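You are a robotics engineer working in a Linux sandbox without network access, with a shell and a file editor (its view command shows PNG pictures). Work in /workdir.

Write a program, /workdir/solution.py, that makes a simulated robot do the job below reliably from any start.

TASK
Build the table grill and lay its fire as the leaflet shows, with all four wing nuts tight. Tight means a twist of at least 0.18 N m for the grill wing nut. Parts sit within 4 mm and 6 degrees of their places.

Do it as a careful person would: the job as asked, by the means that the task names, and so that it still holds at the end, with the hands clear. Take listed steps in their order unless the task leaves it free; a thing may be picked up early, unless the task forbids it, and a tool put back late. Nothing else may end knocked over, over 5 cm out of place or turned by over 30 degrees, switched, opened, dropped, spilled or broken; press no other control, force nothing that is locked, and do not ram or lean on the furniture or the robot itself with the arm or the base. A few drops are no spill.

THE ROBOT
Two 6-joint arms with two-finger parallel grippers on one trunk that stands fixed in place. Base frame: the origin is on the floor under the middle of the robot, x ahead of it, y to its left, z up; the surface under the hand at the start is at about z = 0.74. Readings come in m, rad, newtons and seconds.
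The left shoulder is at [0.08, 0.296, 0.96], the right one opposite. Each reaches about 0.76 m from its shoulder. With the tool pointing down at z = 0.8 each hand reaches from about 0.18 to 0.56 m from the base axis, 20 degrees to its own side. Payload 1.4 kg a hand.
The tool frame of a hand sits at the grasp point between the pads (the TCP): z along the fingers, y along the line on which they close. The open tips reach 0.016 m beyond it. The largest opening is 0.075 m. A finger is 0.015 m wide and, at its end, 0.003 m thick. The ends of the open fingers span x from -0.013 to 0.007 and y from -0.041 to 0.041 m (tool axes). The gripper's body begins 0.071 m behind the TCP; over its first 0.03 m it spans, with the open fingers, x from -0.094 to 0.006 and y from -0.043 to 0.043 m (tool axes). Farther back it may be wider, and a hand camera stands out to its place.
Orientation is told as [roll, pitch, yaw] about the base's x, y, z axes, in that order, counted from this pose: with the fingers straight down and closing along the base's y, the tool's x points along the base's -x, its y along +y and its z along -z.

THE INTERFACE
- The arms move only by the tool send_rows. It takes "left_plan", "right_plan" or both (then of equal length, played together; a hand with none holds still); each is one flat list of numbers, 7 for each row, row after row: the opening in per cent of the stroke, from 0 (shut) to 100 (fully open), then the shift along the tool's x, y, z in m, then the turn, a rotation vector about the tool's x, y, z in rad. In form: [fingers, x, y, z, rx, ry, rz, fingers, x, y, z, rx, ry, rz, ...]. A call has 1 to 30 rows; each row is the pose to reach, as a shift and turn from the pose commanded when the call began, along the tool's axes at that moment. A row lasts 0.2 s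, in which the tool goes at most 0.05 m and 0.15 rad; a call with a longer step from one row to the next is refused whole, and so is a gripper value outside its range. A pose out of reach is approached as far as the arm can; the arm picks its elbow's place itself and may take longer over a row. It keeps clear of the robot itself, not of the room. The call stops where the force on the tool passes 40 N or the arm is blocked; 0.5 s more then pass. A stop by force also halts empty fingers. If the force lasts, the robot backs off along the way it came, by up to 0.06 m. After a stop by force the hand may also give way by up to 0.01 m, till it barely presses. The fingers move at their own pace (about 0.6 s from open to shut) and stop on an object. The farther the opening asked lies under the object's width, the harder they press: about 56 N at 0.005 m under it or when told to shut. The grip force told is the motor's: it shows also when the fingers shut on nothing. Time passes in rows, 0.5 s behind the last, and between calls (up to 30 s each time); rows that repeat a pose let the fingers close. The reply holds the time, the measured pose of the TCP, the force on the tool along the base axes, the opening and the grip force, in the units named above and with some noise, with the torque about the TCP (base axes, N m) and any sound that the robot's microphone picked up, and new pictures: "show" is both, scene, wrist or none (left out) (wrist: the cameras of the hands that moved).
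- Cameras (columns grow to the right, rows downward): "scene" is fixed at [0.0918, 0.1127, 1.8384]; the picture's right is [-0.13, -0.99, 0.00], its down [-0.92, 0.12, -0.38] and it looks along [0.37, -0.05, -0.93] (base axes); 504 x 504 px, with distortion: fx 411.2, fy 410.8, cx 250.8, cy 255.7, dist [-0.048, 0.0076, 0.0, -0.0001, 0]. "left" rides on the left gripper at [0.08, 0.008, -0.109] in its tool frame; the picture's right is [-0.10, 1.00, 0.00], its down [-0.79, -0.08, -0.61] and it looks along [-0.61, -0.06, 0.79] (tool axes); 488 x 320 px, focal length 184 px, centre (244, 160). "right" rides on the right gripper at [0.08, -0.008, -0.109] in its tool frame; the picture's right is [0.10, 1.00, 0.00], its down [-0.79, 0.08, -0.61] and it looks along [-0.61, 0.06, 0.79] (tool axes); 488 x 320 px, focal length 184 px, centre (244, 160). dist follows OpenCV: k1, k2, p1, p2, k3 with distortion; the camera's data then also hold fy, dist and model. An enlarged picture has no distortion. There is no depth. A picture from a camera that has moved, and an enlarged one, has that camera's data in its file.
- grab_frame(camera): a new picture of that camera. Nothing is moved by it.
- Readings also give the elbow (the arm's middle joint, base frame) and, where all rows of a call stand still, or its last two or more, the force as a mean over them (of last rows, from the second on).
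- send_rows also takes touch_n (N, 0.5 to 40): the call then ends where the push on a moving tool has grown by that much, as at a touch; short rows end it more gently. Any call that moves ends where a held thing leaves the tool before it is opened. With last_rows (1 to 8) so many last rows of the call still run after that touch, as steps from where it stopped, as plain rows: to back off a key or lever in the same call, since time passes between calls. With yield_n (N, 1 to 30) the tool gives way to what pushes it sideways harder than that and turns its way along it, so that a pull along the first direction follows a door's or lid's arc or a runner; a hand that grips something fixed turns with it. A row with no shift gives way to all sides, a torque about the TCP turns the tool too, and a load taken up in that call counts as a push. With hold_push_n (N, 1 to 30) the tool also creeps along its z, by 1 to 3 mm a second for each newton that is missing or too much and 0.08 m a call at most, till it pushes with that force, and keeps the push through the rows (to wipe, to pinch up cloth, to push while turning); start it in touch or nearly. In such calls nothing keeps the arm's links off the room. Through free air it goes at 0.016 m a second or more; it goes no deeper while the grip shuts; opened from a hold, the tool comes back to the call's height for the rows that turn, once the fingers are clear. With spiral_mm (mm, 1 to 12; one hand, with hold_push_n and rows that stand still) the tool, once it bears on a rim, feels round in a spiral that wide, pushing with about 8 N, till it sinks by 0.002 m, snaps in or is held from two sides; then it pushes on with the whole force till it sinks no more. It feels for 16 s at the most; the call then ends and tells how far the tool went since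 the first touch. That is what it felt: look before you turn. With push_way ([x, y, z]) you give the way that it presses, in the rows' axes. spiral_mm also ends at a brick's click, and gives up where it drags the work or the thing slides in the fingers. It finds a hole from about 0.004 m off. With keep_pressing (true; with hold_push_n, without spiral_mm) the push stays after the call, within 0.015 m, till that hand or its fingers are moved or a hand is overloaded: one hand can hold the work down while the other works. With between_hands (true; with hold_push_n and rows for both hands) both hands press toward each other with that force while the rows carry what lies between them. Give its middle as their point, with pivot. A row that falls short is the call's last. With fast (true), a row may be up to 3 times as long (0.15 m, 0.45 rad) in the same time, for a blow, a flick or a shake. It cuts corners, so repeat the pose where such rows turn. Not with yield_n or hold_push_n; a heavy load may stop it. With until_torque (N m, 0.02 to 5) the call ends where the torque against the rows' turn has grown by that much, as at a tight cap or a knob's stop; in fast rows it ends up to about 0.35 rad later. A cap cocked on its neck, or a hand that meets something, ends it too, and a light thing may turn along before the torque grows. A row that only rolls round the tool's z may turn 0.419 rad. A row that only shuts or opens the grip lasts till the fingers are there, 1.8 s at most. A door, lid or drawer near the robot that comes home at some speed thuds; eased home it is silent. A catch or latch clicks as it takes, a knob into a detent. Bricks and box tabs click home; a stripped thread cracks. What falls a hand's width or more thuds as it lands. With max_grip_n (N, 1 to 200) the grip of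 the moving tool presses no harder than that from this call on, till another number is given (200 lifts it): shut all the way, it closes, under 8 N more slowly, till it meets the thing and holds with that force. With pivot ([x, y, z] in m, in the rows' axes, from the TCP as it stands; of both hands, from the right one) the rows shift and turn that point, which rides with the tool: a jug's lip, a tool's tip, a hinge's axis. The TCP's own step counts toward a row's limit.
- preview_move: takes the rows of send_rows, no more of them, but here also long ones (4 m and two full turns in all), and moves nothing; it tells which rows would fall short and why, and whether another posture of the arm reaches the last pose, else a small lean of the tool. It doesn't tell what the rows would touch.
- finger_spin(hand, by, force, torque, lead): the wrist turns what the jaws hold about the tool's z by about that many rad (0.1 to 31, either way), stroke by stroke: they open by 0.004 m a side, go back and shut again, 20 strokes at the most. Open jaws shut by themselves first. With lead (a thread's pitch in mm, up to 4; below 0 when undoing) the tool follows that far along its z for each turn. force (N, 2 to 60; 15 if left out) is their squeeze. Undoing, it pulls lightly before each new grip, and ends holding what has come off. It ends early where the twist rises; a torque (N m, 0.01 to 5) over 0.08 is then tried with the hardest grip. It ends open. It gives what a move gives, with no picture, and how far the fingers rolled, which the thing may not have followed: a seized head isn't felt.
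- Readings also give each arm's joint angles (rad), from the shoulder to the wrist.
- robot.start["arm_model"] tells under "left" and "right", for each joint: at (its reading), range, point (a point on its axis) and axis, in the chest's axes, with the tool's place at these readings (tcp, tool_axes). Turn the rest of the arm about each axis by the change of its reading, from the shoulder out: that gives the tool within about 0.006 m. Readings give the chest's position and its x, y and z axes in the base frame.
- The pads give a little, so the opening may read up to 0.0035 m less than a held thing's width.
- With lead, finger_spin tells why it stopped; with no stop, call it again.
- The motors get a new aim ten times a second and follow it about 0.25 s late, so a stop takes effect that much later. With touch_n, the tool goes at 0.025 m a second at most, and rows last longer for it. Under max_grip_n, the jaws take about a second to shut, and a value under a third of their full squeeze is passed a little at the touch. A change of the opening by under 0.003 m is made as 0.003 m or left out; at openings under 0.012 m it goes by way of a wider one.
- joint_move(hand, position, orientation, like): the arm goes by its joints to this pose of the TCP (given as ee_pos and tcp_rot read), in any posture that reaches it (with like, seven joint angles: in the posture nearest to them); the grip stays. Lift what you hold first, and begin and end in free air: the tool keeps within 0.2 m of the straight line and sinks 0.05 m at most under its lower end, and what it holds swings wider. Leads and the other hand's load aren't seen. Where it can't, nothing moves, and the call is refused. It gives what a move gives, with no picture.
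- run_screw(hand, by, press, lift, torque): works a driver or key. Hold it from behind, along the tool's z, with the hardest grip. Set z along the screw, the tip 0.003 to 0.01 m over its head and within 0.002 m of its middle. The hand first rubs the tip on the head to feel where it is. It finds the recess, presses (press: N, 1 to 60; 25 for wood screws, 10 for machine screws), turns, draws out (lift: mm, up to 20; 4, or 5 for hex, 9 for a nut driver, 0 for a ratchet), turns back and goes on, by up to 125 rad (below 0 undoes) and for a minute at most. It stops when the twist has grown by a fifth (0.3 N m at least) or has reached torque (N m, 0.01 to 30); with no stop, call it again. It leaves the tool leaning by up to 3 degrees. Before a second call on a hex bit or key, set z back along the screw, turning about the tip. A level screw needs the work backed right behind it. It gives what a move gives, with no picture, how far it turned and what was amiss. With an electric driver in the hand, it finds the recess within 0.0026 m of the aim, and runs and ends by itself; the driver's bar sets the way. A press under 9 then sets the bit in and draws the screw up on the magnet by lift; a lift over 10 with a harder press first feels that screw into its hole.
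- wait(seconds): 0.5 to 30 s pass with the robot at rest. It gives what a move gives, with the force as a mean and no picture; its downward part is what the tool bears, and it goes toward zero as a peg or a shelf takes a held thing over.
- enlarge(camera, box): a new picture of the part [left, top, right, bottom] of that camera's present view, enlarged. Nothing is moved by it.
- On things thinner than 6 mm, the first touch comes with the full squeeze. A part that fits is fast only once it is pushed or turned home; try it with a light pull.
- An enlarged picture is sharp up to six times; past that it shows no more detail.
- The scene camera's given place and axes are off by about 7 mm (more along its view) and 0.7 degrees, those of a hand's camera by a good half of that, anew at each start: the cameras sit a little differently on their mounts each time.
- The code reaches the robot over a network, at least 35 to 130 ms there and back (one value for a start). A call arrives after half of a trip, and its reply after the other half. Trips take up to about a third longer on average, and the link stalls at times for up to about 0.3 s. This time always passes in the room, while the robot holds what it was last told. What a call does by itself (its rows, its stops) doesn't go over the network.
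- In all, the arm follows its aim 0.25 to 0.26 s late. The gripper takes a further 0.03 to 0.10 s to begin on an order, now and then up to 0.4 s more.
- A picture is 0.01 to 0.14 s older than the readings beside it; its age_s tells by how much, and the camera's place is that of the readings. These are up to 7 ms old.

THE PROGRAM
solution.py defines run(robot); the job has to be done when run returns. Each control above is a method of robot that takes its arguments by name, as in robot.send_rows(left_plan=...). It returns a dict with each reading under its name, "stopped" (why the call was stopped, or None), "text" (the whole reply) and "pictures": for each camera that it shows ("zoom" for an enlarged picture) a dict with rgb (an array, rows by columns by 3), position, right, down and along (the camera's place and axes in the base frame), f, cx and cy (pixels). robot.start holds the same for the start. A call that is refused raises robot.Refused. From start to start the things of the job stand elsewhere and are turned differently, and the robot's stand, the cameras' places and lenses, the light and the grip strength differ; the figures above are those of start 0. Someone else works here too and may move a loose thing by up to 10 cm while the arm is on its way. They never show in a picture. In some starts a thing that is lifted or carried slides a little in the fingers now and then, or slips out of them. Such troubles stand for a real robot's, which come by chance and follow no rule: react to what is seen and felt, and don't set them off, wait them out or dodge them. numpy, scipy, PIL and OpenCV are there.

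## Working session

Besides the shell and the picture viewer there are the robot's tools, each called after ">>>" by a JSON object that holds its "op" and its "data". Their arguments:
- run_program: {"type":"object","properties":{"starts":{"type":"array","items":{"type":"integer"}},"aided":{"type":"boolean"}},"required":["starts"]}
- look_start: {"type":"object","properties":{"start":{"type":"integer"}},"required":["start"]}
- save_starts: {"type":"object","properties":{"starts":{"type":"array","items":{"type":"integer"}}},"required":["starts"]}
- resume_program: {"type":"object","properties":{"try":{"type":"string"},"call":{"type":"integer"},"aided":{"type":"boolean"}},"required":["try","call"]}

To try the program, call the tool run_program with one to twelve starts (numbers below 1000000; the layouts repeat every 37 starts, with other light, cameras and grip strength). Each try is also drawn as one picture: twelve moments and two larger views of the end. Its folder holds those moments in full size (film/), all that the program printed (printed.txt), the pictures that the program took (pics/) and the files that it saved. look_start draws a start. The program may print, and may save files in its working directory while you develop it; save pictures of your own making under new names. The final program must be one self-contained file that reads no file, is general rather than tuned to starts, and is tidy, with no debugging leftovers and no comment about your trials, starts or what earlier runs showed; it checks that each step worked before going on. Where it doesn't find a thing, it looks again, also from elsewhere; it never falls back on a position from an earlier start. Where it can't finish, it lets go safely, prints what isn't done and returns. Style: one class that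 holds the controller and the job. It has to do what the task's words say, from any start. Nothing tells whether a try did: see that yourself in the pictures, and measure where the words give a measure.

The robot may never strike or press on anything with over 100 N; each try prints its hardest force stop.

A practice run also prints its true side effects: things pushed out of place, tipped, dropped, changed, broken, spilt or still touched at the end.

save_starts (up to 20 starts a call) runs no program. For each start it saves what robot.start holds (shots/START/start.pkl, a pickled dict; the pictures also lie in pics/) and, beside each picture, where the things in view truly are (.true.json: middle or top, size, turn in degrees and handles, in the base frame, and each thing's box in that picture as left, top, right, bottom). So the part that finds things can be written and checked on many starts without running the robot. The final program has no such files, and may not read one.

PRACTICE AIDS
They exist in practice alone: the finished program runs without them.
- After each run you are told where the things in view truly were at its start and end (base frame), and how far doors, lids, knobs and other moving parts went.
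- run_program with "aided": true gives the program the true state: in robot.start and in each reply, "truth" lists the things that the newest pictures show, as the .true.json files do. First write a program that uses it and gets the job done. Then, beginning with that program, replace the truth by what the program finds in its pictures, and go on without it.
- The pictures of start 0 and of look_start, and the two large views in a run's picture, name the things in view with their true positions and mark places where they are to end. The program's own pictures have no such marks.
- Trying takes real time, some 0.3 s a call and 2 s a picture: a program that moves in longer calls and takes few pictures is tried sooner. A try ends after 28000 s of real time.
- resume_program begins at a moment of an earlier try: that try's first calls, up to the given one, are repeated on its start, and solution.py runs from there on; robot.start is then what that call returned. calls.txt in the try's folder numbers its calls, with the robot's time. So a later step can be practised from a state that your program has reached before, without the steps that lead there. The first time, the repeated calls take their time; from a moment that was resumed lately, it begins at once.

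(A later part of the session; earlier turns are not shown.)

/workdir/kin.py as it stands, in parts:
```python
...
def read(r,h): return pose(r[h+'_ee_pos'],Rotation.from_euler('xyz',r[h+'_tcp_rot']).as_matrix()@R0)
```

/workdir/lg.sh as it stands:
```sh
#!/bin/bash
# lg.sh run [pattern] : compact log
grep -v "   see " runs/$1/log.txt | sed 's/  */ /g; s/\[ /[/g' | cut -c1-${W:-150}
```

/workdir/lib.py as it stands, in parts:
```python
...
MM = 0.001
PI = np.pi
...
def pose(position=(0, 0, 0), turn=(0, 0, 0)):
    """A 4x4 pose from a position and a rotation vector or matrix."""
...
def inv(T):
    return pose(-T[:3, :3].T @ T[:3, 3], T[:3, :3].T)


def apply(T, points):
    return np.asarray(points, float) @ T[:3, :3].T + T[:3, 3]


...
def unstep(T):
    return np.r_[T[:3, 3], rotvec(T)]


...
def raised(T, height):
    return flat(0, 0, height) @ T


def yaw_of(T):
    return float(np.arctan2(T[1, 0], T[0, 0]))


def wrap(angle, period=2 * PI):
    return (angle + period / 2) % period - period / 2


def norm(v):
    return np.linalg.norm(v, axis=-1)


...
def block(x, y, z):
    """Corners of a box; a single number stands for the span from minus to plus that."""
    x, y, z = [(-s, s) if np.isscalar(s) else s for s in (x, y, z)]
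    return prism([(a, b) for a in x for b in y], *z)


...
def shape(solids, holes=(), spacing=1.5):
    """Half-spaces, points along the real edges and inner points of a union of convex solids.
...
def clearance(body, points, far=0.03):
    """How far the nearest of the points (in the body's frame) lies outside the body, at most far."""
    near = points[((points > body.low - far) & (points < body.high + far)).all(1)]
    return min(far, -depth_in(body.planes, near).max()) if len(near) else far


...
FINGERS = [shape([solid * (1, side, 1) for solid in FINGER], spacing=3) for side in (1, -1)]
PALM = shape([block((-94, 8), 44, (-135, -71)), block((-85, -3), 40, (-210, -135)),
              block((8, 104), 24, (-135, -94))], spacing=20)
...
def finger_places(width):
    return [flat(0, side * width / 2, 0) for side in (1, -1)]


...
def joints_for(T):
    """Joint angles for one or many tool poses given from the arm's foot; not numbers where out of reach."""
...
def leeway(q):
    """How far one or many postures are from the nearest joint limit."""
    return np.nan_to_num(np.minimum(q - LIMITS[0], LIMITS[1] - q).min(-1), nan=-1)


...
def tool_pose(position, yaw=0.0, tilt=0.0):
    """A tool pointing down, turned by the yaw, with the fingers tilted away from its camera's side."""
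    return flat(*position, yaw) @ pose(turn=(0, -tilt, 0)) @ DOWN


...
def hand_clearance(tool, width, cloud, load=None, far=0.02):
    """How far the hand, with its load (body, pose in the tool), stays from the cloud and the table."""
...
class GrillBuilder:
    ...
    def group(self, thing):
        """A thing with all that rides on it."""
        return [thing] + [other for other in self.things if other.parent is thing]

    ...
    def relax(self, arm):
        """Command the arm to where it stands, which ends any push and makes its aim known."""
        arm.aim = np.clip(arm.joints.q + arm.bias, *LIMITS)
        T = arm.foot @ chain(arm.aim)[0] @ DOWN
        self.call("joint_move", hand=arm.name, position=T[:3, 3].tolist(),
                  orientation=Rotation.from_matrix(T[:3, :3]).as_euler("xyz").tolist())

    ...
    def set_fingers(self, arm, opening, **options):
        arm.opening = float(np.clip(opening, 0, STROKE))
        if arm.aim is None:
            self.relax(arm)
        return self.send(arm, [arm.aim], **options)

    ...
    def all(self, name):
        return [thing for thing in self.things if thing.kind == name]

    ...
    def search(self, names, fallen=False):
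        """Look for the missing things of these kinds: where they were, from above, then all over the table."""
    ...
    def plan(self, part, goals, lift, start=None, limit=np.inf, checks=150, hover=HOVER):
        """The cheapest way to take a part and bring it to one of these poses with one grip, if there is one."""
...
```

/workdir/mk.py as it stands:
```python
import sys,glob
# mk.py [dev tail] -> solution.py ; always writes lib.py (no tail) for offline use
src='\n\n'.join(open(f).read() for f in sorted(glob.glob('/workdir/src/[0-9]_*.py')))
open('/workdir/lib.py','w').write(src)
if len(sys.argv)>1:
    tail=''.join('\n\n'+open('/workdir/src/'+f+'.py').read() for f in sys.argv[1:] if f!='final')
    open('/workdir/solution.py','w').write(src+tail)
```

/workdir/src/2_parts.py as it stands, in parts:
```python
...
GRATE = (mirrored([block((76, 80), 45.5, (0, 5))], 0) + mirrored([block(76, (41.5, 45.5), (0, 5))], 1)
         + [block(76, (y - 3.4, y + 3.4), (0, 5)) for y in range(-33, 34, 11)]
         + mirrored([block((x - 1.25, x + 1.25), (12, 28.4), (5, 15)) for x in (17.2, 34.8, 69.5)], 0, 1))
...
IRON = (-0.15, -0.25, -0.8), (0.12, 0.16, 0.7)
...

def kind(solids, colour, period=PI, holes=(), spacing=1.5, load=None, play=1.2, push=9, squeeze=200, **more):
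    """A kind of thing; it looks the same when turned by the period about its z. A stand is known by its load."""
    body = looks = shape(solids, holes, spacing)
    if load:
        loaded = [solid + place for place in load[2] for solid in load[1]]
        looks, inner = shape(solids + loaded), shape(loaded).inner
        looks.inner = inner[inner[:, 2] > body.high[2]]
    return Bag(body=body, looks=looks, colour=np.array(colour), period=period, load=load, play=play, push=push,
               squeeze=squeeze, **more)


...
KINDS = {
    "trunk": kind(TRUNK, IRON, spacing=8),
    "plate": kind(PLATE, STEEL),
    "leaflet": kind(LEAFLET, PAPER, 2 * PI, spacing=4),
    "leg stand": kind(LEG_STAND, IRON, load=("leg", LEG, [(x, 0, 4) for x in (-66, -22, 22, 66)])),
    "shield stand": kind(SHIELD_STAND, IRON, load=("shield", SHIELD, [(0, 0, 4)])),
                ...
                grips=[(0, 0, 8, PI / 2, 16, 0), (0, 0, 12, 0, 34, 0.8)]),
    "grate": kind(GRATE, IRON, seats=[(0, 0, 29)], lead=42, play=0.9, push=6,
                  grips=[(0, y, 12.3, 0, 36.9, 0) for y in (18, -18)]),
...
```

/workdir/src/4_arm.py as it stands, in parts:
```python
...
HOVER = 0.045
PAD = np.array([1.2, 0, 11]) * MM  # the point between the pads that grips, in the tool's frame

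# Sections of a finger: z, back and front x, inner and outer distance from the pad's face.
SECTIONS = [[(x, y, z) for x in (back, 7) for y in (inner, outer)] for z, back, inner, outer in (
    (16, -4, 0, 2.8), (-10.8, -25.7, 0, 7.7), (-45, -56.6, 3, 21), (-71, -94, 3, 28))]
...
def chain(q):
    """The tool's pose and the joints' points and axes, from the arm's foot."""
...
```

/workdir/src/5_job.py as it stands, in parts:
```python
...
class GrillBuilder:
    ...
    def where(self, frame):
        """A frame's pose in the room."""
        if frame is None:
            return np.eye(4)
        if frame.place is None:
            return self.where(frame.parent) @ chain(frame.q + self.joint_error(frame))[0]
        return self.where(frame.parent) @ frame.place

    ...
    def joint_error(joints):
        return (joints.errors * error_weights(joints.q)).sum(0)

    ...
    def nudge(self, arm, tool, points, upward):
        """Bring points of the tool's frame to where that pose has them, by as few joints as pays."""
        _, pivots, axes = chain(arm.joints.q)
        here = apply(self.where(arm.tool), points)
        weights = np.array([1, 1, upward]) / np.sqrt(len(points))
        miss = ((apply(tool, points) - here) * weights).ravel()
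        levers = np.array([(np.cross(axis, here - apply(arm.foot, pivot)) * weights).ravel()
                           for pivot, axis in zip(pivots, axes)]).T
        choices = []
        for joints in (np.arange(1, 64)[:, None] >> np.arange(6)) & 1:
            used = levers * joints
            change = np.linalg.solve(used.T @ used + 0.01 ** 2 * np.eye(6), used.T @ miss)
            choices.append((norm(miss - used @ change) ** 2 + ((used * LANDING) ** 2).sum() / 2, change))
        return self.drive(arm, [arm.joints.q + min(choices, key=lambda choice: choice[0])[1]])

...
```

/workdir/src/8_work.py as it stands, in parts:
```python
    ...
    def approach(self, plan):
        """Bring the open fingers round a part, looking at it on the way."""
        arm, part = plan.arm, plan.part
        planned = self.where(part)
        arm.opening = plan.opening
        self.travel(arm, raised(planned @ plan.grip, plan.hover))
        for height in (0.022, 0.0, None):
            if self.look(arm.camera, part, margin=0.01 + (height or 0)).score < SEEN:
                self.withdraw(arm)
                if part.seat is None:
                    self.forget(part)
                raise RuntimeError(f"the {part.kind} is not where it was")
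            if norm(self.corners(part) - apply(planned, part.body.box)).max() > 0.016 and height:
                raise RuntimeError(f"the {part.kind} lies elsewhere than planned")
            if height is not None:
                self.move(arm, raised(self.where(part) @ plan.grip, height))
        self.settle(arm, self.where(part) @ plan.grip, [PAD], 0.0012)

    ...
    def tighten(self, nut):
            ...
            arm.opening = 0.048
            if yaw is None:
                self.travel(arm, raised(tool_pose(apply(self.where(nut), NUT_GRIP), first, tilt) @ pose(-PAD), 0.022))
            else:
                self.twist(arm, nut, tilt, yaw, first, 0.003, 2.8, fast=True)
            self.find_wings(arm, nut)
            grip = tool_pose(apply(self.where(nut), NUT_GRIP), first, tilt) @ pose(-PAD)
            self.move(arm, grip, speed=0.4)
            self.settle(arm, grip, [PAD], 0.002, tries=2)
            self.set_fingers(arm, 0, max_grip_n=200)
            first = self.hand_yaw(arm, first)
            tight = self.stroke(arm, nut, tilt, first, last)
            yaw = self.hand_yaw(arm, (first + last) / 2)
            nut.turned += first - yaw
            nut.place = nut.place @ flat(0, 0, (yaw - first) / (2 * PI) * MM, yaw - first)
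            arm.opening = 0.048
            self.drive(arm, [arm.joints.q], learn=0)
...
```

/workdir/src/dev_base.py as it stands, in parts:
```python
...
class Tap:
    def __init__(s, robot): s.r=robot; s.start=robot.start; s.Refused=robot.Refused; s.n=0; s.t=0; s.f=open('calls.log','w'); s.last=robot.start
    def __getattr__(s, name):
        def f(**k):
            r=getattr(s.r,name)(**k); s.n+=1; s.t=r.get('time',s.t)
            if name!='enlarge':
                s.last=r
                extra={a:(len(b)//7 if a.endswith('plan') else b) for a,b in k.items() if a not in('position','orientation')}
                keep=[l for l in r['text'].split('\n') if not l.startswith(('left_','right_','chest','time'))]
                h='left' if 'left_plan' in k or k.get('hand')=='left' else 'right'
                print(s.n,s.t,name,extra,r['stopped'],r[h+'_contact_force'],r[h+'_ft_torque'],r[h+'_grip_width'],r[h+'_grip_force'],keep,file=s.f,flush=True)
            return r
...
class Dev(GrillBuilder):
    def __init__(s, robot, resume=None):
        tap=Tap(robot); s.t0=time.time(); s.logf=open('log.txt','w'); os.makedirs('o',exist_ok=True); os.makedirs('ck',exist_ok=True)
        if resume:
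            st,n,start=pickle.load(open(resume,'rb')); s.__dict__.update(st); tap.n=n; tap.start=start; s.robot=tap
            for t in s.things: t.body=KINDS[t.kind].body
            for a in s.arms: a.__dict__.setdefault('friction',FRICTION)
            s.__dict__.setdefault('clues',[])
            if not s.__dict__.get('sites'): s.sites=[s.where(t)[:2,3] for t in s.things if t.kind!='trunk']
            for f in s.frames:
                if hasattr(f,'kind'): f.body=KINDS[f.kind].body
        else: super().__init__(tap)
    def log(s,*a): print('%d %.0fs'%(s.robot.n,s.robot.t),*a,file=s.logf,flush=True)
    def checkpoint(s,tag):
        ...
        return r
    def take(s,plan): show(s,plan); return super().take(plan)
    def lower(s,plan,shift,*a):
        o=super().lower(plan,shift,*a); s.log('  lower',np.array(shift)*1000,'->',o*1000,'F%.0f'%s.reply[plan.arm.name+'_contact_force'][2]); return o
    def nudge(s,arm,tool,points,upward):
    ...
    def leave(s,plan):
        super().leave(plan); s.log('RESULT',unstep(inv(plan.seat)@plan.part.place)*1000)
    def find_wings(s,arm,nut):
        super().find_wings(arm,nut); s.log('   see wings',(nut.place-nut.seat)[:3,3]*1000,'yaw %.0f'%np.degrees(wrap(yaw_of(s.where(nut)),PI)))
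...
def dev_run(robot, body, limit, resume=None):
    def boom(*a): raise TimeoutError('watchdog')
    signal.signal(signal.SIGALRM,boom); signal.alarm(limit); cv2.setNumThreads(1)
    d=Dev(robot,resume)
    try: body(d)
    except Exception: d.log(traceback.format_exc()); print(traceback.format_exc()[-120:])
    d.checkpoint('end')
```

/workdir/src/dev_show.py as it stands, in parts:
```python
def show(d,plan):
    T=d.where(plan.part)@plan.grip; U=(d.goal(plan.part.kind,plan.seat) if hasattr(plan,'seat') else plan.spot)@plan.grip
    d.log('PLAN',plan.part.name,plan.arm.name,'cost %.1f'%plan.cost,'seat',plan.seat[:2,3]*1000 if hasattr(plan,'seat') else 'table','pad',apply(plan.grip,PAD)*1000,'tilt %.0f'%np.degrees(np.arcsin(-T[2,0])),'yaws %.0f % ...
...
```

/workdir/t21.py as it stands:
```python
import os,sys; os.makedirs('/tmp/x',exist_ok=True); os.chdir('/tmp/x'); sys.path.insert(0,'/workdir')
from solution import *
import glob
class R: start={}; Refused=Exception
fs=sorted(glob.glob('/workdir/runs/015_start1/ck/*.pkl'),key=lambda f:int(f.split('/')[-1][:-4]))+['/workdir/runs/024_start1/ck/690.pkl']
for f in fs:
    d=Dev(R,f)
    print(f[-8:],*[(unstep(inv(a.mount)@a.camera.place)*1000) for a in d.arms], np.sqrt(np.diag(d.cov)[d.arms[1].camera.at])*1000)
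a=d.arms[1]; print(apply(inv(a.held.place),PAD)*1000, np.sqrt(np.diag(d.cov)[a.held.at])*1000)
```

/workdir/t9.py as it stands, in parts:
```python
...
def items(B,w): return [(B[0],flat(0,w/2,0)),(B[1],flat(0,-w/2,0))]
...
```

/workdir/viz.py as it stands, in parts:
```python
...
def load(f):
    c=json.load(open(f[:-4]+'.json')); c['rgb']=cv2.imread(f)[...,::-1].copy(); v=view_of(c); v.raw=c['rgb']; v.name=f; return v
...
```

View /workdir/v/a.jpg

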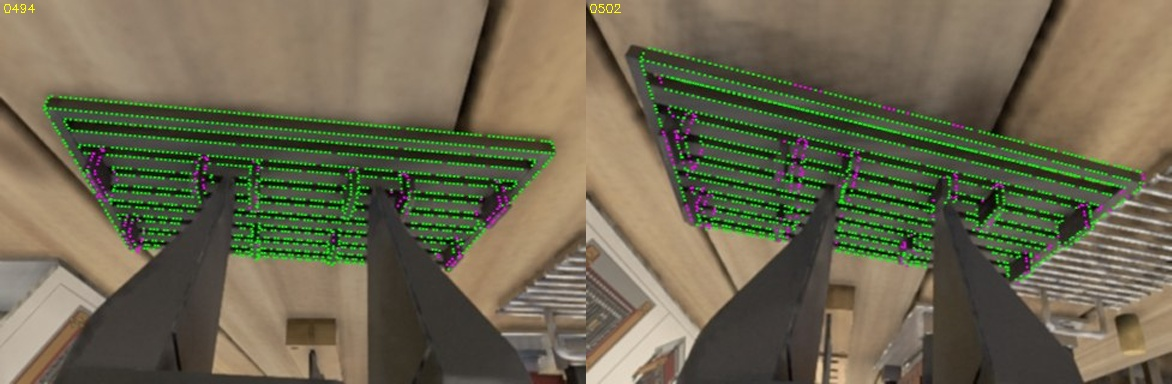

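```bash
cd /workdir; python3 - <<'E'
s=open('src/5_job.py').read()
s=s.replace("""        _, pivots, axes = chain(arm.joints.q)
        here = apply(self.where(arm.tool), points)
        weights = np.array([1, 1, upward]) / np.sqrt(len(points))
        miss = ((apply(tool, points) - here) * weights).ravel()
        levers = np.array([(np.cross(axis, here - apply(arm.foot, pivot)) * weights).ravel()
                           for pivot, axis in zip(pivots, axes)]).T
""","""        _, pivots, axes = chain(arm.joints.q + self.joint_error(arm.joints))
        back = inv(self.where(arm.base))
        here = apply(back @ self.where(arm.tool), points)
        weights = np.array([1, 1, upward]) / np.sqrt(len(points))
        miss = ((apply(back @ tool, points) - here) * weights).ravel()
        levers = np.array([(np.cross(axis, here - pivot) * weights).ravel() for pivot, axis in zip(pivots, axes)]).T
""")
open('src/5_job.py','w').write(s)
s=open('src/4_arm.py').read()
s=s.replace("""in the tool's frame

""","""in the tool's frame
JAWS = PAD + np.array([(0, 20, 0), (0, -20, 0), (0, 0, -20)]) * MM

""")
open('src/4_arm.py','w').write(s)
s=open('src/8_work.py').read()
s=s.replace("[PAD], 0.0012)","JAWS, 0.0014, tries=4)").replace("[PAD], 0.002, tries=2)","JAWS, 0.0022, tries=2)")
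open('src/8_work.py','w').write(s)
s=open('src/2_parts.py').read()
s=s.replace('''def kind(solids, colour, period=PI, holes=(), spacing=1.5, load=None, play=1.2, push=9, squeeze=200, **more):
    """A kind of thing; it looks the same when turned by the period about its z. A stand is known by its load."""
    body = looks = shape(solids, holes, spacing)
''','''def kind(solids, colour, period=PI, holes=(), spacing=1.5, bars=None, load=None, play=1.2, push=9, squeeze=200, **more):
    """A kind of thing; it looks the same when turned by the period about its z. A stand is known by its load.

    Bars is a box that holds a row of like edges, which count less since one is easily taken for the next.
    """
    body = looks = shape(solids, holes, spacing)
    if bars is not None:
        body.span[((body.points > bars.min(0) * MM) & (body.points < bars.max(0) * MM)).all(1)] *= 0.15
''')
s=s.replace('''kind(GRATE, IRON, seats=''','''kind(GRATE, IRON, bars=block(75, 43, (-1, 5.1)), seats=''')
open('src/2_parts.py','w').write(s)
s=open('src/dev_base.py').read()
s=s.replace("s.last=robot.start\n","s.last=robot.start; s.true={}\n")
s=s.replace("""            if name!='enlarge':""","""            tr=r.get('truth')
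            if tr:
                tr=tr['things'] if isinstance(tr,dict) else tr
                for n in {t['name'] for t in tr}: s.true[n]=[t for t in tr if t['name']==n]
            if name!='enlarge':""")
s=s.replace("""    def take(s,plan): show(s,plan); return super().take(plan)
""","""    def terr(s,part):
        def one(p):
            key={'plate':'foot plate','leg':'grill leg','nut':'wing nut','lighter':'firelighter'}.get(p.kind,p.kind)
            c=[t for n,l in s.robot.true.items() if n.endswith(key) for t in l]
            if not c: return None
            T=s.where(p); e=apply(T,(p.body.low+p.body.high)/2*(0,0,1)); t=min(c,key=lambda t:norm(np.array(t['centre'])-e))
            return np.r_[(e-t['centre'])*1000,np.degrees(wrap(yaw_of(T)-np.radians(t['yaw']),KINDS[p.kind].period))],t['tilt']
        ref=[b for b in s.all('bowl') if b.seat is not None and b is not part]
        a,b=one(part),one(ref[0] if ref else s.plate)
        return '' if a is None or b is None else 'E'+str(a[0]-b[0])+'t%d'%a[1]
    def take(s,plan):
        show(s,plan); super().take(plan); s.log('  held',unstep(pose(-PAD)@plan.part.place@plan.grip@pose(PAD))*1000,'w%.1f'%(plan.arm.width*1000))
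""")
s=s.replace("""'F%.0f'%s.reply[plan.arm.name+'_contact_force'][2]); return o""","""'F%.0f'%s.reply[plan.arm.name+'_contact_force'][2],s.terr(plan.part)); return o""")
s=s.replace("""plan.part.place)*1000)
    def find_wings""","""plan.part.place)*1000,s.terr(plan.part))
    def find_wings""")
s=s.replace("""            for f in s.frames:
                if hasattr(f,'kind'): f.body=KINDS[f.kind].body
        else""","""            for f in s.frames:
                if hasattr(f,'kind'): f.body=KINDS[f.kind].body
            s.reply=robot.start
        else""")
open('src/dev_base.py','w').write(s)
E
python3 mk.py dev_base dev_show dev_x3; python3 t21.py | tail -1
```

```text
[  2.5 -13.9  16.9] [0.2 0.4 0.3 3.9 2.3 4.2]
```

>>> {"op": "resume_program", "data": {"try": "015_start1", "call": 486, "aided": true}}

```text
start 1: the program ran to its end; ended at 465 s after 110 calls; force stops 0; side effects: tb coal2 is still touched; picture: runs/025_start1/film.png
truly, at the start (base frame, m): grill foot plate middle [0.4, 0.121, 0.752], turned -93.0 degrees; ash pan middle [0.297, 0.546, 0.748], turned -108.0 degrees; grill leg middle [0.535, 0.281, 0.789], turned -90.0 degrees; grill leg middle [0.535, 0.237, 0.789], turned -90.0 degrees; grill leg middle [0.535, 0.193, 0.789], turned -90.0 degrees; grill leg middle [0.535, 0.149, 0.789], turned -90.0 degrees; fire bowl middle [0.529, 0.493, 0.762], turned 64.0 degrees; grill handle middle [0.273, 0.197, 0.747], turned -15.0 degrees; grill handle middle [0.237, 0.009, 0.747], turned -13.0 degrees; charcoal grate middle [0.524, -0.173, 0.747], turned 168.0 degrees; charcoal log middle [0.21, -0.299, 0.754], turned 27.0 degrees; charcoal log middle [0.293, -0.278, 0.754], turned 97.0 degrees; charcoal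 log middle [0.61, -0.303, 0.754], turned -61.0 degrees; wood-wool firelighter middle [0.267, -0.126, 0.755], turned -56.0 degrees; wood-wool firelighter middle [0.291, -0.003, 0.755], turned -77.0 degrees; cooking rack middle [0.356, -0.12, 0.759], turned -98.0 degrees
truly, at the end (base frame, m): grill foot plate middle [0.4, 0.121, 0.752], turned -93.0 degrees; ash pan middle [0.4, 0.121, 0.754], turned 87.0 degrees; grill leg middle [0.449, 0.018, 0.791], turned -93.0 degrees; grill leg middle [0.351, 0.224, 0.791], turned -3.0 degrees; grill leg middle [0.46, 0.218, 0.791], turned -3.0 degrees; grill leg middle [0.34, 0.024, 0.791], turned 177.0 degrees; fire bowl middle [0.4, 0.12, 0.788], turned -93.0 degrees; grill handle middle [0.406, 0.22, 0.818], turned -93.0 degrees; grill handle middle [0.394, 0.02, 0.818], turned 87.0 degrees; charcoal grate middle [0.399, 0.12, 0.776], turned 87.0 degrees; charcoal log middle [0.21, -0.299, 0.754], turned 27.0 degrees; charcoal log middle [0.399, 0.12, 0.788], turned 87.0 degrees; charcoal log middle [0.274, 0.119, 0.795], turned 0.0 degrees; wood-wool firelighter middle [0.267, -0.126, 0.755], turned -56.0 degrees; wood-wool firelighter middle [0.291, -0.003, 0.755], turned -77.0 degrees; cooking rack middle [0.356, -0.12, 0.759], turned -98.0 degrees
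the {arm.name} arm was stopped on its way: {stopped}")
RuntimeError: the right arm was stopped on its way: out of reach
```

```bash
cd /workdir; ./lg.sh 025_start1 | grep -v "^ *File\|~~\|\^\^" | head -30; tail -3 runs/025_start1/calls.log | cut -c1-600
```

```text
486 0s PLAN grate 6 right cost 3.9 seat [0. 0.] pad [0. -18. 12.3] tilt 22 yaws 78 -3 50 50
502 394s held [0.9 -0.1 1.5 -4.6 10.7 7.6] w36.4
524 406s lower [0. 0. 36.] -> [-0.2 -0.1 39.9 5. -0.2 0.7] F-2 E[-0.1 -0.2 -1.1 0. ]t1
541 414s lower [0.1 0.1 36. ] -> [-0.2 -1.9 33.1 -6. 2.3 -1.5] F-2 E[0.8 0.1 -0.9 -0.1]t0
546 416s lower [0. 0. 8.] -> [-0. 0.8 12.5 7.2 1.2 -0.1] F-2 E[0. -0.3 -0.5 -0. ]t1
551 418s lower [-0. -0. -2.] -> [-0.6 -0.9 0.3 1.8 2.3 -1.6] F-1 E[0.4 -1. -0.7 -0.1]t1
556 422s RESULT [0.7 -0.3 -0.4 4.5 -5.5 -1.3] E[0.2 -0.4 -0.3 -0.1]t0
556 422s == CHECKPOINT done grate real 103 cpu 9
556 422s PLAN log 17 right cost 1.9 seat [0. 0.] pad [0. 0. 15.] tilt 22 yaws 97 87 70 63
565 434s held [-0.8 -0.5 -1.4 -0.6 -3.2 0.4] w49.3
580 442s lower [0. 0. 1.] -> [-0.3 -0.9 1.2 -5.6 4.5 -1.5] F1 E[-0. -0.7 -0.7 -0.1]t1
585 446s RESULT [1.4 -0.9 0.4 3. 1.5 3.5] E[-0.5 -1.1 -0.2 0.2]t0
585 446s == CHECKPOINT done log real 136 cpu 11
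585 446s PLAN log 16 right cost 1.5 seat table pad [0. 0. 15.] tilt -8 yaws 119 180 70 70
595 460s held [0.1 0.3 1. -0.3 1. 4. ] w49.6
595 460s RELAY to [280. 120.] 0
596 465s STOP out of reach
596 465s Traceback (most recent call last):
 try: body(d)
 for n in ['grate']+['log']*3+['lighter']*2+['rack','shield']: d.mount(n)
 r=super().mount(name); s.checkpoint('done '+name); return r
 self.set_down(relay.arm, relay.spot)
 def set_down(s,arm,spot): s.log('RELAY to',spot[:2,3]*1000,'%.0f'%np.degrees(yaw_of(spot))); return super().set_down(arm,spot)
 self.travel(arm, raised(spot @ inv(part.place), 0.025))
 raise RuntimeError(f"the {arm.name} arm was stopped on its way: {stopped}")
RuntimeError: the right arm was stopped on its way: out of reach

596 465s == CHECKPOINT end real 165 cpu 14
593 458.1 send_rows {'right_plan': 1, 'max_grip_n': 25} None [-1.8, 0.1, 0.0] [0.0, 0.0, 0.06] 0.0496 22.4 ["right joints allow a turn about the tool's z of: [0.524, 0.0]"]
594 459.7 send_rows {'right_plan': 5} None [7.2, 0.9, -2.1] [0.04, 0.01, 0.02] 0.0496 21.8 ["right joints allow a turn about the tool's z of: [0.349, 0.0]"]
596 464.6 send_rows {'right_plan': 21} None [0.8, 0.0, 2.3] [-0.12, -0.02, 0.0] 0.0496 21.9 ["right hand out of reach, approached as far as the arm can: row 20 (row 20: the arm would meet the robot's body; short by 0.004 m and 0.0 rad)", "right joints allow a turn about the tool's z of: [0.0, 0.0]"]
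```

```bash
cd /workdir; ls runs/025_start1/film; cat runs/*/calls.log | grep -o "out of reach.*short by [0-9.]* m" | cut -c1-160 | sort | uniq -c | head
```

```text
00_374s.png
01_374s.png
02_394s.png
03_394s.png
04_416s.png
05_416s.png
06_438s.png
07_438s.png
08_465s.png
09_465s.png
10_465s.png
11_465s.png
      1 out of reach, approached as far as the arm can: row 1 (row 1: the arm can't take that pose from this posture; short by 0.0 m
      1 out of reach, approached as far as the arm can: row 20 (row 20: the arm would meet the robot's body; short by 0.004 m
```

View /workdir/runs/025_start1/film.png

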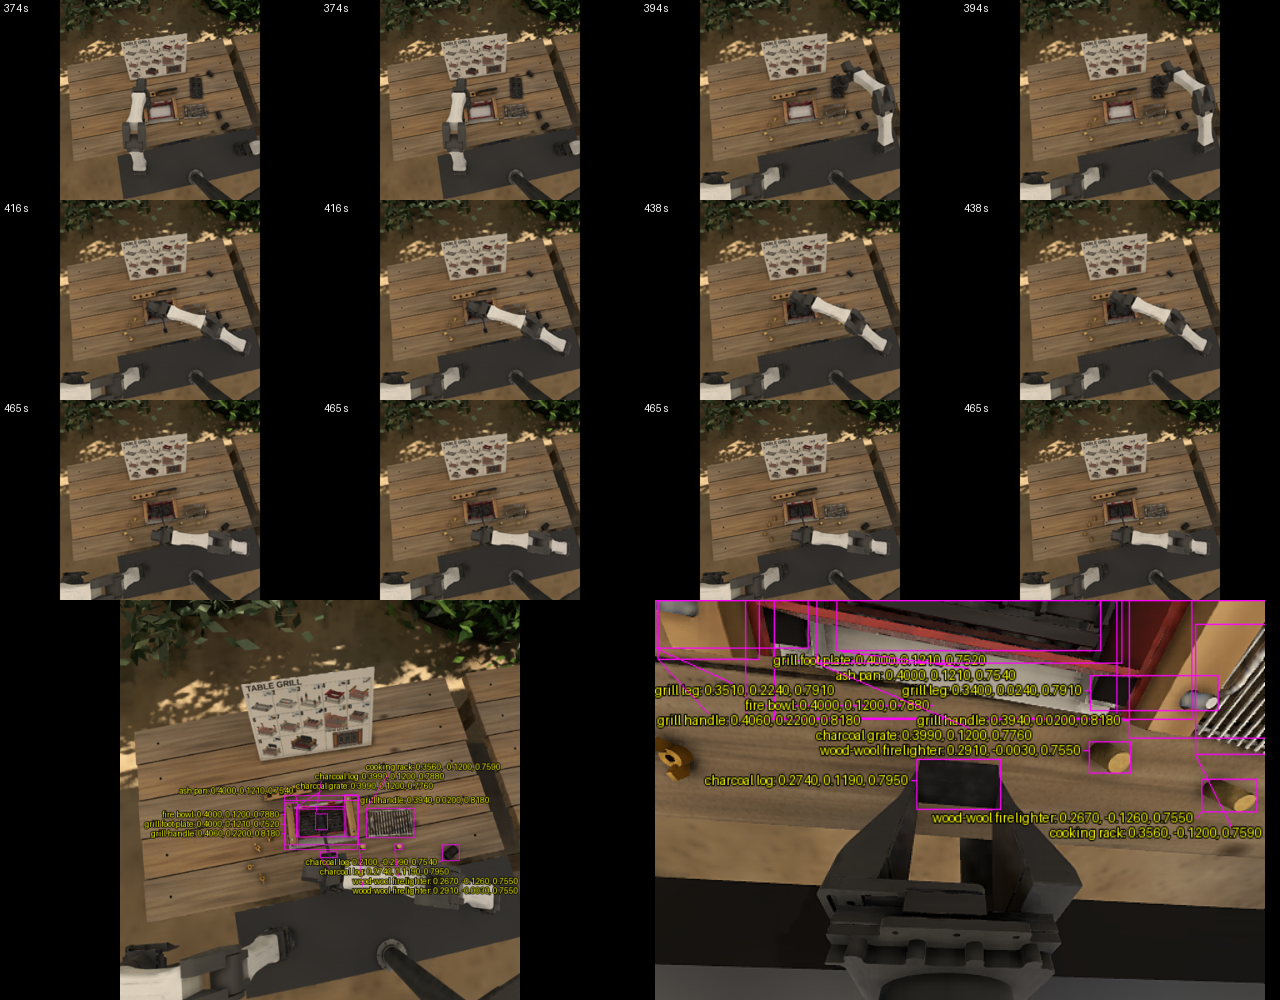

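```bash
cd /workdir; cat > src/dev_x4.py <<'E'
def body(d):
    arm=d.arms[1]; out=[]
    d.relax(arm); start=inv(arm.foot@chain(arm.aim)[0])
    for y in (-0.25,-0.1,0.08):
      for z in (0.75,0.80,0.86):
        for yaw in (0,0.8,1.57,2.3,3.1,-0.8,-1.57):
          for tilt in (-0.4,0,0.4):
            xs=np.arange(0.33,0.10,-0.01)
            Ts=[tool_pose((x,y,z),yaw,tilt) for x in xs]
            ok=leeway(joints_for(inv(arm.foot)@np.array(Ts)))>0.01
            if not ok.any(): continue
            a=ok.argmax(); b=a+(np.r_[ok[a:],False]).argmin()
            if b-a<3: continue
            rows=[(100,*unstep(start@T)) for T in [raised(Ts[a],0.9-z)]+Ts[a:b]]
            try: t=d.robot.r.preview_move(right_plan=np.ravel(rows).tolist())['text']
            except Exception as e: t='ERR '+str(e)
            out.append((y,z,yaw,tilt,xs[a:b],t))
    pickle.dump(out,open('prev.pkl','wb'))
def run(robot): dev_run(robot,body,600)
E
python3 mk.py dev_base dev_show dev_x4
```

```text
(no output)
```

>>> {"op": "run_program", "data": {"starts": [1]}}

```text
start 1: the program ran to its end; ended at 13 s after 165 calls; force stops 0; side effects: none; picture: runs/026_start1/film.png
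truly, at the start (base frame, m): grill foot plate middle [0.4, 0.121, 0.752], turned -93.0 degrees; ash pan middle [0.297, 0.546, 0.748], turned -108.0 degrees; grill leg middle [0.535, 0.281, 0.789], turned -90.0 degrees; grill leg middle [0.535, 0.237, 0.789], turned -90.0 degrees; grill leg middle [0.535, 0.193, 0.789], turned -90.0 degrees; grill leg middle [0.535, 0.149, 0.789], turned -90.0 degrees; fire bowl middle [0.529, 0.493, 0.762], turned 64.0 degrees; grill handle middle [0.273, 0.197, 0.747], turned -15.0 degrees; grill handle middle [0.237, 0.009, 0.747], turned -13.0 degrees; charcoal grate middle [0.524, -0.173, 0.747], turned 168.0 degrees; charcoal log middle [0.21, -0.299, 0.754], turned 27.0 degrees; charcoal log middle [0.293, -0.278, 0.754], turned 97.0 degrees; charcoal log middle [0.61, -0.303, 0.754], turned -61.0 degrees; wood-wool firelighter middle [0.267, -0.126, 0.755], turned -56.0 degrees; wood-wool firelighter middle [0.291, -0.003, 0.755], turned -77.0 degrees; cooking rack middle [0.356, -0.12, 0.759], turned -98.0 degrees
truly, at the end (base frame, m): grill foot plate middle [0.4, 0.121, 0.752], turned -93.0 degrees; ash pan middle [0.297, 0.546, 0.748], turned -108.0 degrees; grill leg middle [0.535, 0.281, 0.789], turned -90.0 degrees; grill leg middle [0.535, 0.237, 0.789], turned -90.0 degrees; grill leg middle [0.535, 0.193, 0.789], turned -90.0 degrees; grill leg middle [0.535, 0.149, 0.789], turned -90.0 degrees; fire bowl middle [0.529, 0.493, 0.762], turned 64.0 degrees; grill handle middle [0.273, 0.197, 0.747], turned -15.0 degrees; grill handle middle [0.237, 0.009, 0.747], turned -13.0 degrees; charcoal grate middle [0.524, -0.173, 0.747], turned 168.0 degrees; charcoal log middle [0.21, -0.299, 0.754], turned 27.0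 degrees; charcoal log middle [0.293, -0.278, 0.754], turned 97.0 degrees; charcoal log middle [0.61, -0.303, 0.754], turned -61.0 degrees; wood-wool firelighter middle [0.267, -0.126, 0.755], turned -56.0 degrees; wood-wool firelighter middle [0.291, -0.003, 0.755], turned -77.0 degrees; cooking rack middle [0.356, -0.12, 0.759], turned -98.0 degrees
```

```bash
cd /workdir; cat > t22.py <<'E'
import pickle,re
from lib import *
out=pickle.load(open('runs/026_start1/prev.pkl','rb'))
print(out[40][5][:500])
tr=KINDS['trunk'].body
for y,z,yaw,tilt,xs,t in out:
    m=re.search(r"row (\d+): the arm would meet",t)
    o=re.search(r"row (\d+): ([^;]*)",t)
    def room(x):
        T=tool_pose((x,y,z),yaw,tilt); return hand_clearance(raised(T,0.0),0.075,tr.cloud,None,0.08) if z>0.9 else min(clearance(PALM,apply(inv(T),tr.cloud),.1),9)
    if m:
        k=max(int(m.group(1))-2,0); print(y,z,yaw,tilt,'x %.2f'%xs[k],'first' if k==0 else '','room %.0f'%(room(xs[k])*1000))
E
python3 t22.py | awk 'NR<4 || NR%2==0' | head -70
```

```text
right hand would fall short: row 16, 17, 18, 19, 20, 21, 22, 23, 24 (row 16: the arm would meet the robot's body; short by 0.009 m and 0.0 rad; no clear posture reaches the last pose from here)
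-0.25 0.75 0 -0.4 x 0.14  room -8
-0.25 0.75 0 0 x 0.25  room -6
-0.25 0.75 0 0.4 x 0.30  room 9
-0.25 0.75 0.8 0 x 0.22  room -12
-0.25 0.75 1.57 -0.4 x 0.22  room 24
-0.25 0.75 1.57 0.4 x 0.22  room 24
-0.25 0.75 2.3 0 x 0.26  room 11
-0.25 0.75 -0.8 -0.4 x 0.19  room 6
-0.25 0.75 -0.8 0.4 x 0.27  room 6
-0.25 0.75 -1.57 0 x 0.22  room 24
-0.25 0.8 0 -0.4 x 0.17  room 30
-0.25 0.8 0 0.4 x 0.24  room 8
-0.25 0.8 0.8 0 x 0.21  room 16
-0.25 0.8 1.57 -0.4 x 0.22  room 24
-0.25 0.8 1.57 0.4 x 0.22  room 24
-0.25 0.8 2.3 0 x 0.26  room 15
-0.25 0.8 -0.8 -0.4 x 0.19  room 17
-0.25 0.8 -0.8 0.4 x 0.22  room -2
-0.25 0.8 -1.57 0 x 0.22  room 24
-0.25 0.86 0 -0.4 x 0.17  room 82
-0.25 0.86 0 0.4 x 0.25  room 60
-0.25 0.86 0.8 0 x 0.19  room 75
-0.25 0.86 1.57 -0.4 x 0.20  room 25
-0.25 0.86 1.57 0.4 x 0.20  room 38
-0.25 0.86 2.3 0 x 0.20  room 75
-0.25 0.86 3.1 -0.4 x 0.19 first room 58
-0.25 0.86 -0.8 -0.4 x 0.19  room 56
-0.25 0.86 -0.8 0.4 x 0.19  room 48
-0.25 0.86 -1.57 0 x 0.20  room 75
-0.1 0.75 0 0 x 0.25  room -6
-0.1 0.75 0.8 0 x 0.22  room -12
-0.1 0.75 1.57 -0.4 x 0.22  room 24
-0.1 0.75 1.57 0.4 x 0.22  room 24
-0.1 0.75 2.3 0 x 0.26  room 10
-0.1 0.75 3.1 -0.4 x 0.27 first room -10
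-0.1 0.75 3.1 0.4 x 0.14 first room -31
-0.1 0.75 -0.8 0 x 0.23  room -7
-0.1 0.8 0 -0.4 x 0.17  room 30
-0.1 0.8 0 0.4 x 0.19  room 5
-0.1 0.8 0.8 0.4 x 0.22  room -3
-0.1 0.8 1.57 0 x 0.22  room 24
-0.1 0.8 2.3 -0.4 x 0.28  room 9
-0.1 0.8 2.3 0.4 x 0.22  room 28
-0.1 0.8 3.1 0 x 0.21 first room 15
-0.1 0.8 -0.8 -0.4 x 0.19  room 17
-0.1 0.8 -0.8 0.4 x 0.22  room -3
-0.1 0.86 0 0 x 0.16  room 75
-0.1 0.86 0.8 0 x 0.19  room 75
-0.1 0.86 1.57 -0.4 x 0.20  room 25
-0.1 0.86 1.57 0.4 x 0.20  room 39
-0.1 0.86 2.3 0 x 0.20  room 75
-0.1 0.86 3.1 -0.4 x 0.19  room 58
-0.1 0.86 3.1 0.4 x 0.14 first room 68
-0.1 0.86 -0.8 0 x 0.19  room 75
0.08 0.75 0 0 x 0.25  room -6
0.08 0.75 0.8 0.4 x 0.26  room -3
0.08 0.75 2.3 0 x 0.26  room 10
0.08 0.75 3.1 -0.4 x 0.28  room -9
0.08 0.75 3.1 0.4 x 0.23 first room 17
0.08 0.75 -0.8 0 x 0.23  room -7
0.08 0.8 0 0 x 0.16  room 15
0.08 0.8 0.8 0.4 x 0.22  room -3
0.08 0.8 2.3 0 x 0.26  room 15
0.08 0.8 3.1 -0.4 x 0.28  room 1
0.08 0.8 3.1 0.4 x 0.20  room 37
0.08 0.8 -0.8 0 x 0.20  room 15
0.08 0.86 0 0.4 x 0.16  room 72
0.08 0.86 1.57 0.4 x 0.20  room 40
0.08 0.86 2.3 0.4 x 0.20  room 58
```

```bash
cd /workdir; python3 - <<'E'
import json,glob
for k in range(12):
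    seen={}
    for f in glob.glob(f'shots/{k}/pics/*.true.json'):
        for t in json.load(open(f))['things']: seen[(t['name'],tuple(t['centre']))]=t
    print(k,len(seen),[(t['name'].split()[-1],*t['centre'][:2],t['yaw']) for t in seen.values() if t['centre'][0]<0.25])
E
python3 t22.py | awk '$2==0.75 && $1==-0.1'
```

```text
0 16 []
1 16 [('handle', 0.237, 0.009, -13.0), ('log', 0.21, -0.299, 27.0)]
2 16 []
3 16 [('handle', 0.227, 0.08, 8.0), ('handle', 0.228, -0.177, -13.0), ('log', 0.241, -0.353, 155.0), ('firelighter', 0.249, -0.061, 86.0)]
4 16 [('handle', 0.215, 0.004, -4.0), ('log', 0.235, -0.247, 25.0)]
5 16 [('handle', 0.184, 0.093, 9.0), ('handle', 0.194, -0.103, -18.0), ('log', 0.228, -0.289, -149.0)]
6 16 []
7 16 []
8 16 []
9 16 [('handle', 0.215, 0.003, -166.0), ('firelighter', 0.233, 0.116, 176.0)]
10 16 []
11 16 []
-0.1 0.75 0 -0.4 x 0.14  room -8
-0.1 0.75 0 0 x 0.25  room -6
-0.1 0.75 0 0.4 x 0.30  room 9
-0.1 0.75 0.8 0 x 0.22  room -12
-0.1 0.75 0.8 0.4 x 0.26  room -2
-0.1 0.75 1.57 -0.4 x 0.22  room 24
-0.1 0.75 1.57 0 x 0.22  room 24
-0.1 0.75 1.57 0.4 x 0.22  room 24
-0.1 0.75 2.3 -0.4 x 0.26  room -8
-0.1 0.75 2.3 0 x 0.26  room 10
-0.1 0.75 2.3 0.4 x 0.24  room 13
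-0.1 0.75 3.1 -0.4 x 0.27 first room -10
-0.1 0.75 3.1 0 x 0.21 first room -29
-0.1 0.75 3.1 0.4 x 0.14 first room -31
-0.1 0.75 -0.8 -0.4 x 0.19  room 7
-0.1 0.75 -0.8 0 x 0.23  room -7
-0.1 0.75 -0.8 0.4 x 0.27  room 5
```

```bash
cd /workdir; cat > src/dev_x4.py <<'E'
def body(d):
    arm=d.arms[1]; out=[]
    for op in (0.075,0.036):
      d.set_fingers(arm,op); d.set_fingers(arm,op); start=inv(arm.foot@chain(arm.aim)[0])
      y=-0.1
      for z in (0.76,0.785,0.81,0.84,0.87):
        for yaw in (0,0.5,0.8,1.1,1.35,1.57,1.9,2.3,-0.8,-1.1):
          for tilt in (-0.8,-0.4,0,0.4):
            xs=np.arange(0.29,0.145,-0.005)
            Ts=[tool_pose((x,y,z),yaw,tilt) for x in xs]
            ok=leeway(joints_for(inv(arm.foot)@np.array(Ts)))>0.01
            if not ok.any(): continue
            a=ok.argmax(); b=a+(np.r_[ok[a:],False]).argmin()
            if b-a<3: continue
            rows=[(op/.075*100,*unstep(start@T)) for T in [raised(Ts[a],0.9-z)]+Ts[a:b]]
            try: t=d.robot.r.preview_move(right_plan=np.ravel(rows).tolist())['text']
            except Exception as e: t='ERR '+str(e)
            out.append((op,z,yaw,tilt,xs[a:b],t))
    pickle.dump(out,open('prev.pkl','wb'))
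def run(robot): dev_run(robot,body,900)
E
python3 mk.py dev_base dev_show dev_x4
```

```text
(no output)
```

>>> {"op": "run_program", "data": {"starts": [1]}}

```text
start 1: the program ran to its end; ended at 32 s after 399 calls; force stops 0; side effects: none; picture: runs/027_start1/film.png
truly, at the start (base frame, m): grill foot plate middle [0.4, 0.121, 0.752], turned -93.0 degrees; ash pan middle [0.297, 0.546, 0.748], turned -108.0 degrees; grill leg middle [0.535, 0.281, 0.789], turned -90.0 degrees; grill leg middle [0.535, 0.237, 0.789], turned -90.0 degrees; grill leg middle [0.535, 0.193, 0.789], turned -90.0 degrees; grill leg middle [0.535, 0.149, 0.789], turned -90.0 degrees; fire bowl middle [0.529, 0.493, 0.762], turned 64.0 degrees; grill handle middle [0.273, 0.197, 0.747], turned -15.0 degrees; grill handle middle [0.237, 0.009, 0.747], turned -13.0 degrees; charcoal grate middle [0.524, -0.173, 0.747], turned 168.0 degrees; charcoal log middle [0.21, -0.299, 0.754], turned 27.0 degrees; charcoal log middle [0.293, -0.278, 0.754], turned 97.0 degrees; charcoal log middle [0.61, -0.303, 0.754], turned -61.0 degrees; wood-wool firelighter middle [0.267, -0.126, 0.755], turned -56.0 degrees; wood-wool firelighter middle [0.291, -0.003, 0.755], turned -77.0 degrees; cooking rack middle [0.356, -0.12, 0.759], turned -98.0 degrees
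truly, at the end (base frame, m): grill foot plate middle [0.4, 0.121, 0.752], turned -93.0 degrees; ash pan middle [0.297, 0.546, 0.748], turned -108.0 degrees; grill leg middle [0.535, 0.281, 0.789], turned -90.0 degrees; grill leg middle [0.535, 0.237, 0.789], turned -90.0 degrees; grill leg middle [0.535, 0.193, 0.789], turned -90.0 degrees; grill leg middle [0.535, 0.149, 0.789], turned -90.0 degrees; fire bowl middle [0.529, 0.493, 0.762], turned 64.0 degrees; grill handle middle [0.273, 0.197, 0.747], turned -15.0 degrees; grill handle middle [0.237, 0.009, 0.747], turned -13.0 degrees; charcoal grate middle [0.524, -0.173, 0.747], turned 168.0 degrees; charcoal log middle [0.21, -0.299, 0.754], turned 27.0 degrees; charcoal log middle [0.293, -0.278, 0.754], turned 97.0 degrees; charcoal log middle [0.61, -0.303, 0.754], turned -61.0 degrees; wood-wool firelighter middle [0.267, -0.126, 0.755], turned -56.0 degrees; wood-wool firelighter middle [0.291, -0.003, 0.755], turned -77.0 degrees; cooking rack middle [0.356, -0.12, 0.759], turned -98.0 degrees
```

```bash
cd /workdir; cat > t22.py <<'E'
import pickle,re
from lib import *
out=pickle.load(open('runs/027_start1/prev.pkl','rb'))
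tab={}
for op,z,yaw,tilt,xs,t in out:
    m=re.search(r"row (\d+): the arm would meet",t)
    k=int(m.group(1))-2 if m else None
    tab[op,z,yaw,tilt]=('<%d'%(xs[-1]*1000) if k is None else ('>' if k<=0 else '')+'%d'%round(xs[max(k,0)]*1000))
for yaw in (0,0.5,0.8,1.1,1.35,1.57,1.9,2.3,-0.8,-1.1):
    for tilt in (-0.8,-0.4,0,0.4):
        if any((.075,z,yaw,tilt) in tab for z in (.76,.87)): print(yaw,tilt,*[' '.join(tab.get((op,z,yaw,tilt),'-') for z in (0.76,0.785,0.81,0.84,0.87))+' |' for op in (.075,.036)])
E
python3 t22.py
```

```text
0 -0.8 <149 <149 <149 <149 <149 | <149 <149 <149 <149 <149 |
0 -0.4 150 160 170 170 170 | 150 160 170 170 170 |
0 0 165 165 165 165 165 | 165 165 165 165 165 |
0 0.4 >290 >290 185 175 160 | >290 >290 185 175 160 |
0.5 -0.8 <149 <149 <149 <149 <149 | <149 <149 <149 <149 <149 |
0.5 -0.4 180 180 190 190 190 | 170 175 180 180 180 |
0.5 0 195 195 195 185 185 | 185 185 185 180 175 |
0.5 0.4 285 285 210 195 180 | 285 285 200 185 170 |
0.8 -0.8 <149 <149 <149 <149 - | <149 <149 <149 <149 - |
0.8 -0.4 195 195 195 195 195 | 180 180 180 180 180 |
0.8 0 210 210 205 195 195 | 195 195 190 185 180 |
0.8 0.4 260 255 220 205 190 | 260 255 205 190 175 |
1.1 -0.8 <149 <149 <149 <149 - | <149 <149 <149 <149 - |
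1.1 -0.4 210 210 205 200 200 | 190 190 190 185 185 |
1.1 0 220 220 215 205 200 | 200 200 195 185 180 |
1.1 0.4 230 230 225 210 195 | 220 220 210 190 180 |
1.35 -0.8 <149 <149 <149 <149 - | <149 <149 <149 <149 - |
1.35 -0.4 215 215 215 205 200 | 200 200 195 185 180 |
1.35 0 220 220 220 205 200 | 200 200 200 190 180 |
1.35 0.4 225 225 225 210 200 | 205 205 205 190 180 |
1.57 -0.8 <149 <149 <149 <149 <149 | <149 <149 <149 <149 <149 |
1.57 -0.4 220 220 220 220 200 | 200 205 200 200 180 |
1.57 0 220 220 220 205 200 | 205 205 200 185 180 |
1.57 0.4 220 220 220 210 200 | 205 200 200 190 180 |
1.9 -0.8 <149 <149 <149 <149 <149 | <149 <149 <149 <149 <149 |
1.9 -0.4 250 255 255 250 200 | 235 235 235 235 180 |
1.9 0 245 245 240 215 200 | 230 230 220 195 180 |
1.9 0.4 240 230 220 205 200 | 220 215 200 190 180 |
2.3 -0.8 <149 <149 <149 <149 <149 | <149 <149 <149 <149 <149 |
2.3 -0.4 270 280 280 275 195 | 265 265 265 260 180 |
2.3 0 265 265 255 215 195 | 250 250 240 205 180 |
2.3 0.4 245 235 220 205 195 | 235 225 205 190 180 |
-0.8 -0.8 180 190 200 200 195 | 170 175 185 185 180 |
-0.8 -0.4 195 195 195 195 195 | 180 180 180 180 180 |
-0.8 0 205 205 205 195 195 | 195 195 190 185 180 |
-0.8 0.4 270 265 220 205 190 | 270 265 205 190 175 |
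-1.1 -0.8 200 200 200 200 200 | 180 180 185 185 180 |
-1.1 -0.4 205 205 205 200 200 | 190 190 190 185 185 |
-1.1 0 215 215 215 205 200 | 200 200 195 185 180 |
-1.1 0.4 <244 <244 <244 <244 <244 | <244 <244 <244 <244 <244 |
```

```bash
cd /workdir; cat > t23.py <<'E'
import pickle,re
from lib import *
out=pickle.load(open('runs/027_start1/prev.pkl','rb'))
rows=[]
for op,z,yaw,tilt,xs,t in out:
    m=re.search(r"row (\d+): the arm would meet",t)
    if m and int(m.group(1))>2: rows.append((op,z,yaw,tilt,xs[int(m.group(1))-2]+.0025))
def limit(op,z,yaw,tilt,Z0,Z1):
    P=np.vstack([PALM.cloud]+[apply(p,f.cloud) for f,p in zip(FINGERS,finger_places(op))])
    P=apply(tool_pose((0,0,z),yaw,tilt),P); P=P[(P[:,2]>Z0)&(P[:,2]<Z1)]
    return P[:,0].min() if len(P) else 1
PALM=shape(PALM.solids and [s*1000 for s in PALM.solids],spacing=3)
for Z0 in (.76,.78,.80,.81,.82):
  for Z1 in (.86,.87,.88,.89,.90):
    e=np.array([x+limit(op,z,yaw,tilt,Z0,Z1) for op,z,yaw,tilt,x in rows])*1000
    print(Z0,Z1,np.percentile(e,[2,10,50,90,98]).round())
E
python3 t23.py
```

```text
0.76 0.86 [ 86. 146. 160. 163. 170.]
0.76 0.87 [ 86. 144. 158. 161. 163.]
0.76 0.88 [ 67. 134. 156. 161. 163.]
0.76 0.89 [ 63. 108. 154. 161. 163.]
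0.76 0.9 [ 63. 108. 152. 161. 163.]
0.78 0.86 [ 86. 147. 160. 163. 170.]
0.78 0.87 [ 86. 144. 158. 162. 163.]
0.78 0.88 [ 67. 134. 156. 161. 163.]
0.78 0.89 [ 63. 108. 154. 161. 163.]
0.78 0.9 [ 63. 108. 152. 161. 163.]
0.8 0.86 [ 86. 147. 160. 163. 170.]
0.8 0.87 [ 86. 144. 158. 162. 163.]
0.8 0.88 [ 67. 134. 156. 162. 163.]
0.8 0.89 [ 63. 108. 154. 162. 163.]
0.8 0.9 [ 63. 108. 152. 161. 163.]
0.81 0.86 [ 86. 147. 160. 164. 170.]
0.81 0.87 [ 86. 144. 158. 163. 166.]
0.81 0.88 [ 67. 134. 156. 162. 166.]
0.81 0.89 [ 63. 108. 154. 162. 165.]
0.81 0.9 [ 63. 108. 152. 161. 165.]
0.82 0.86 [ 86. 147. 160. 165. 175.]
0.82 0.87 [ 86. 144. 158. 163. 170.]
0.82 0.88 [ 67. 134. 156. 163. 170.]
0.82 0.89 [ 63. 108. 154. 162. 170.]
0.82 0.9 [ 63. 108. 152. 162. 169.]
```

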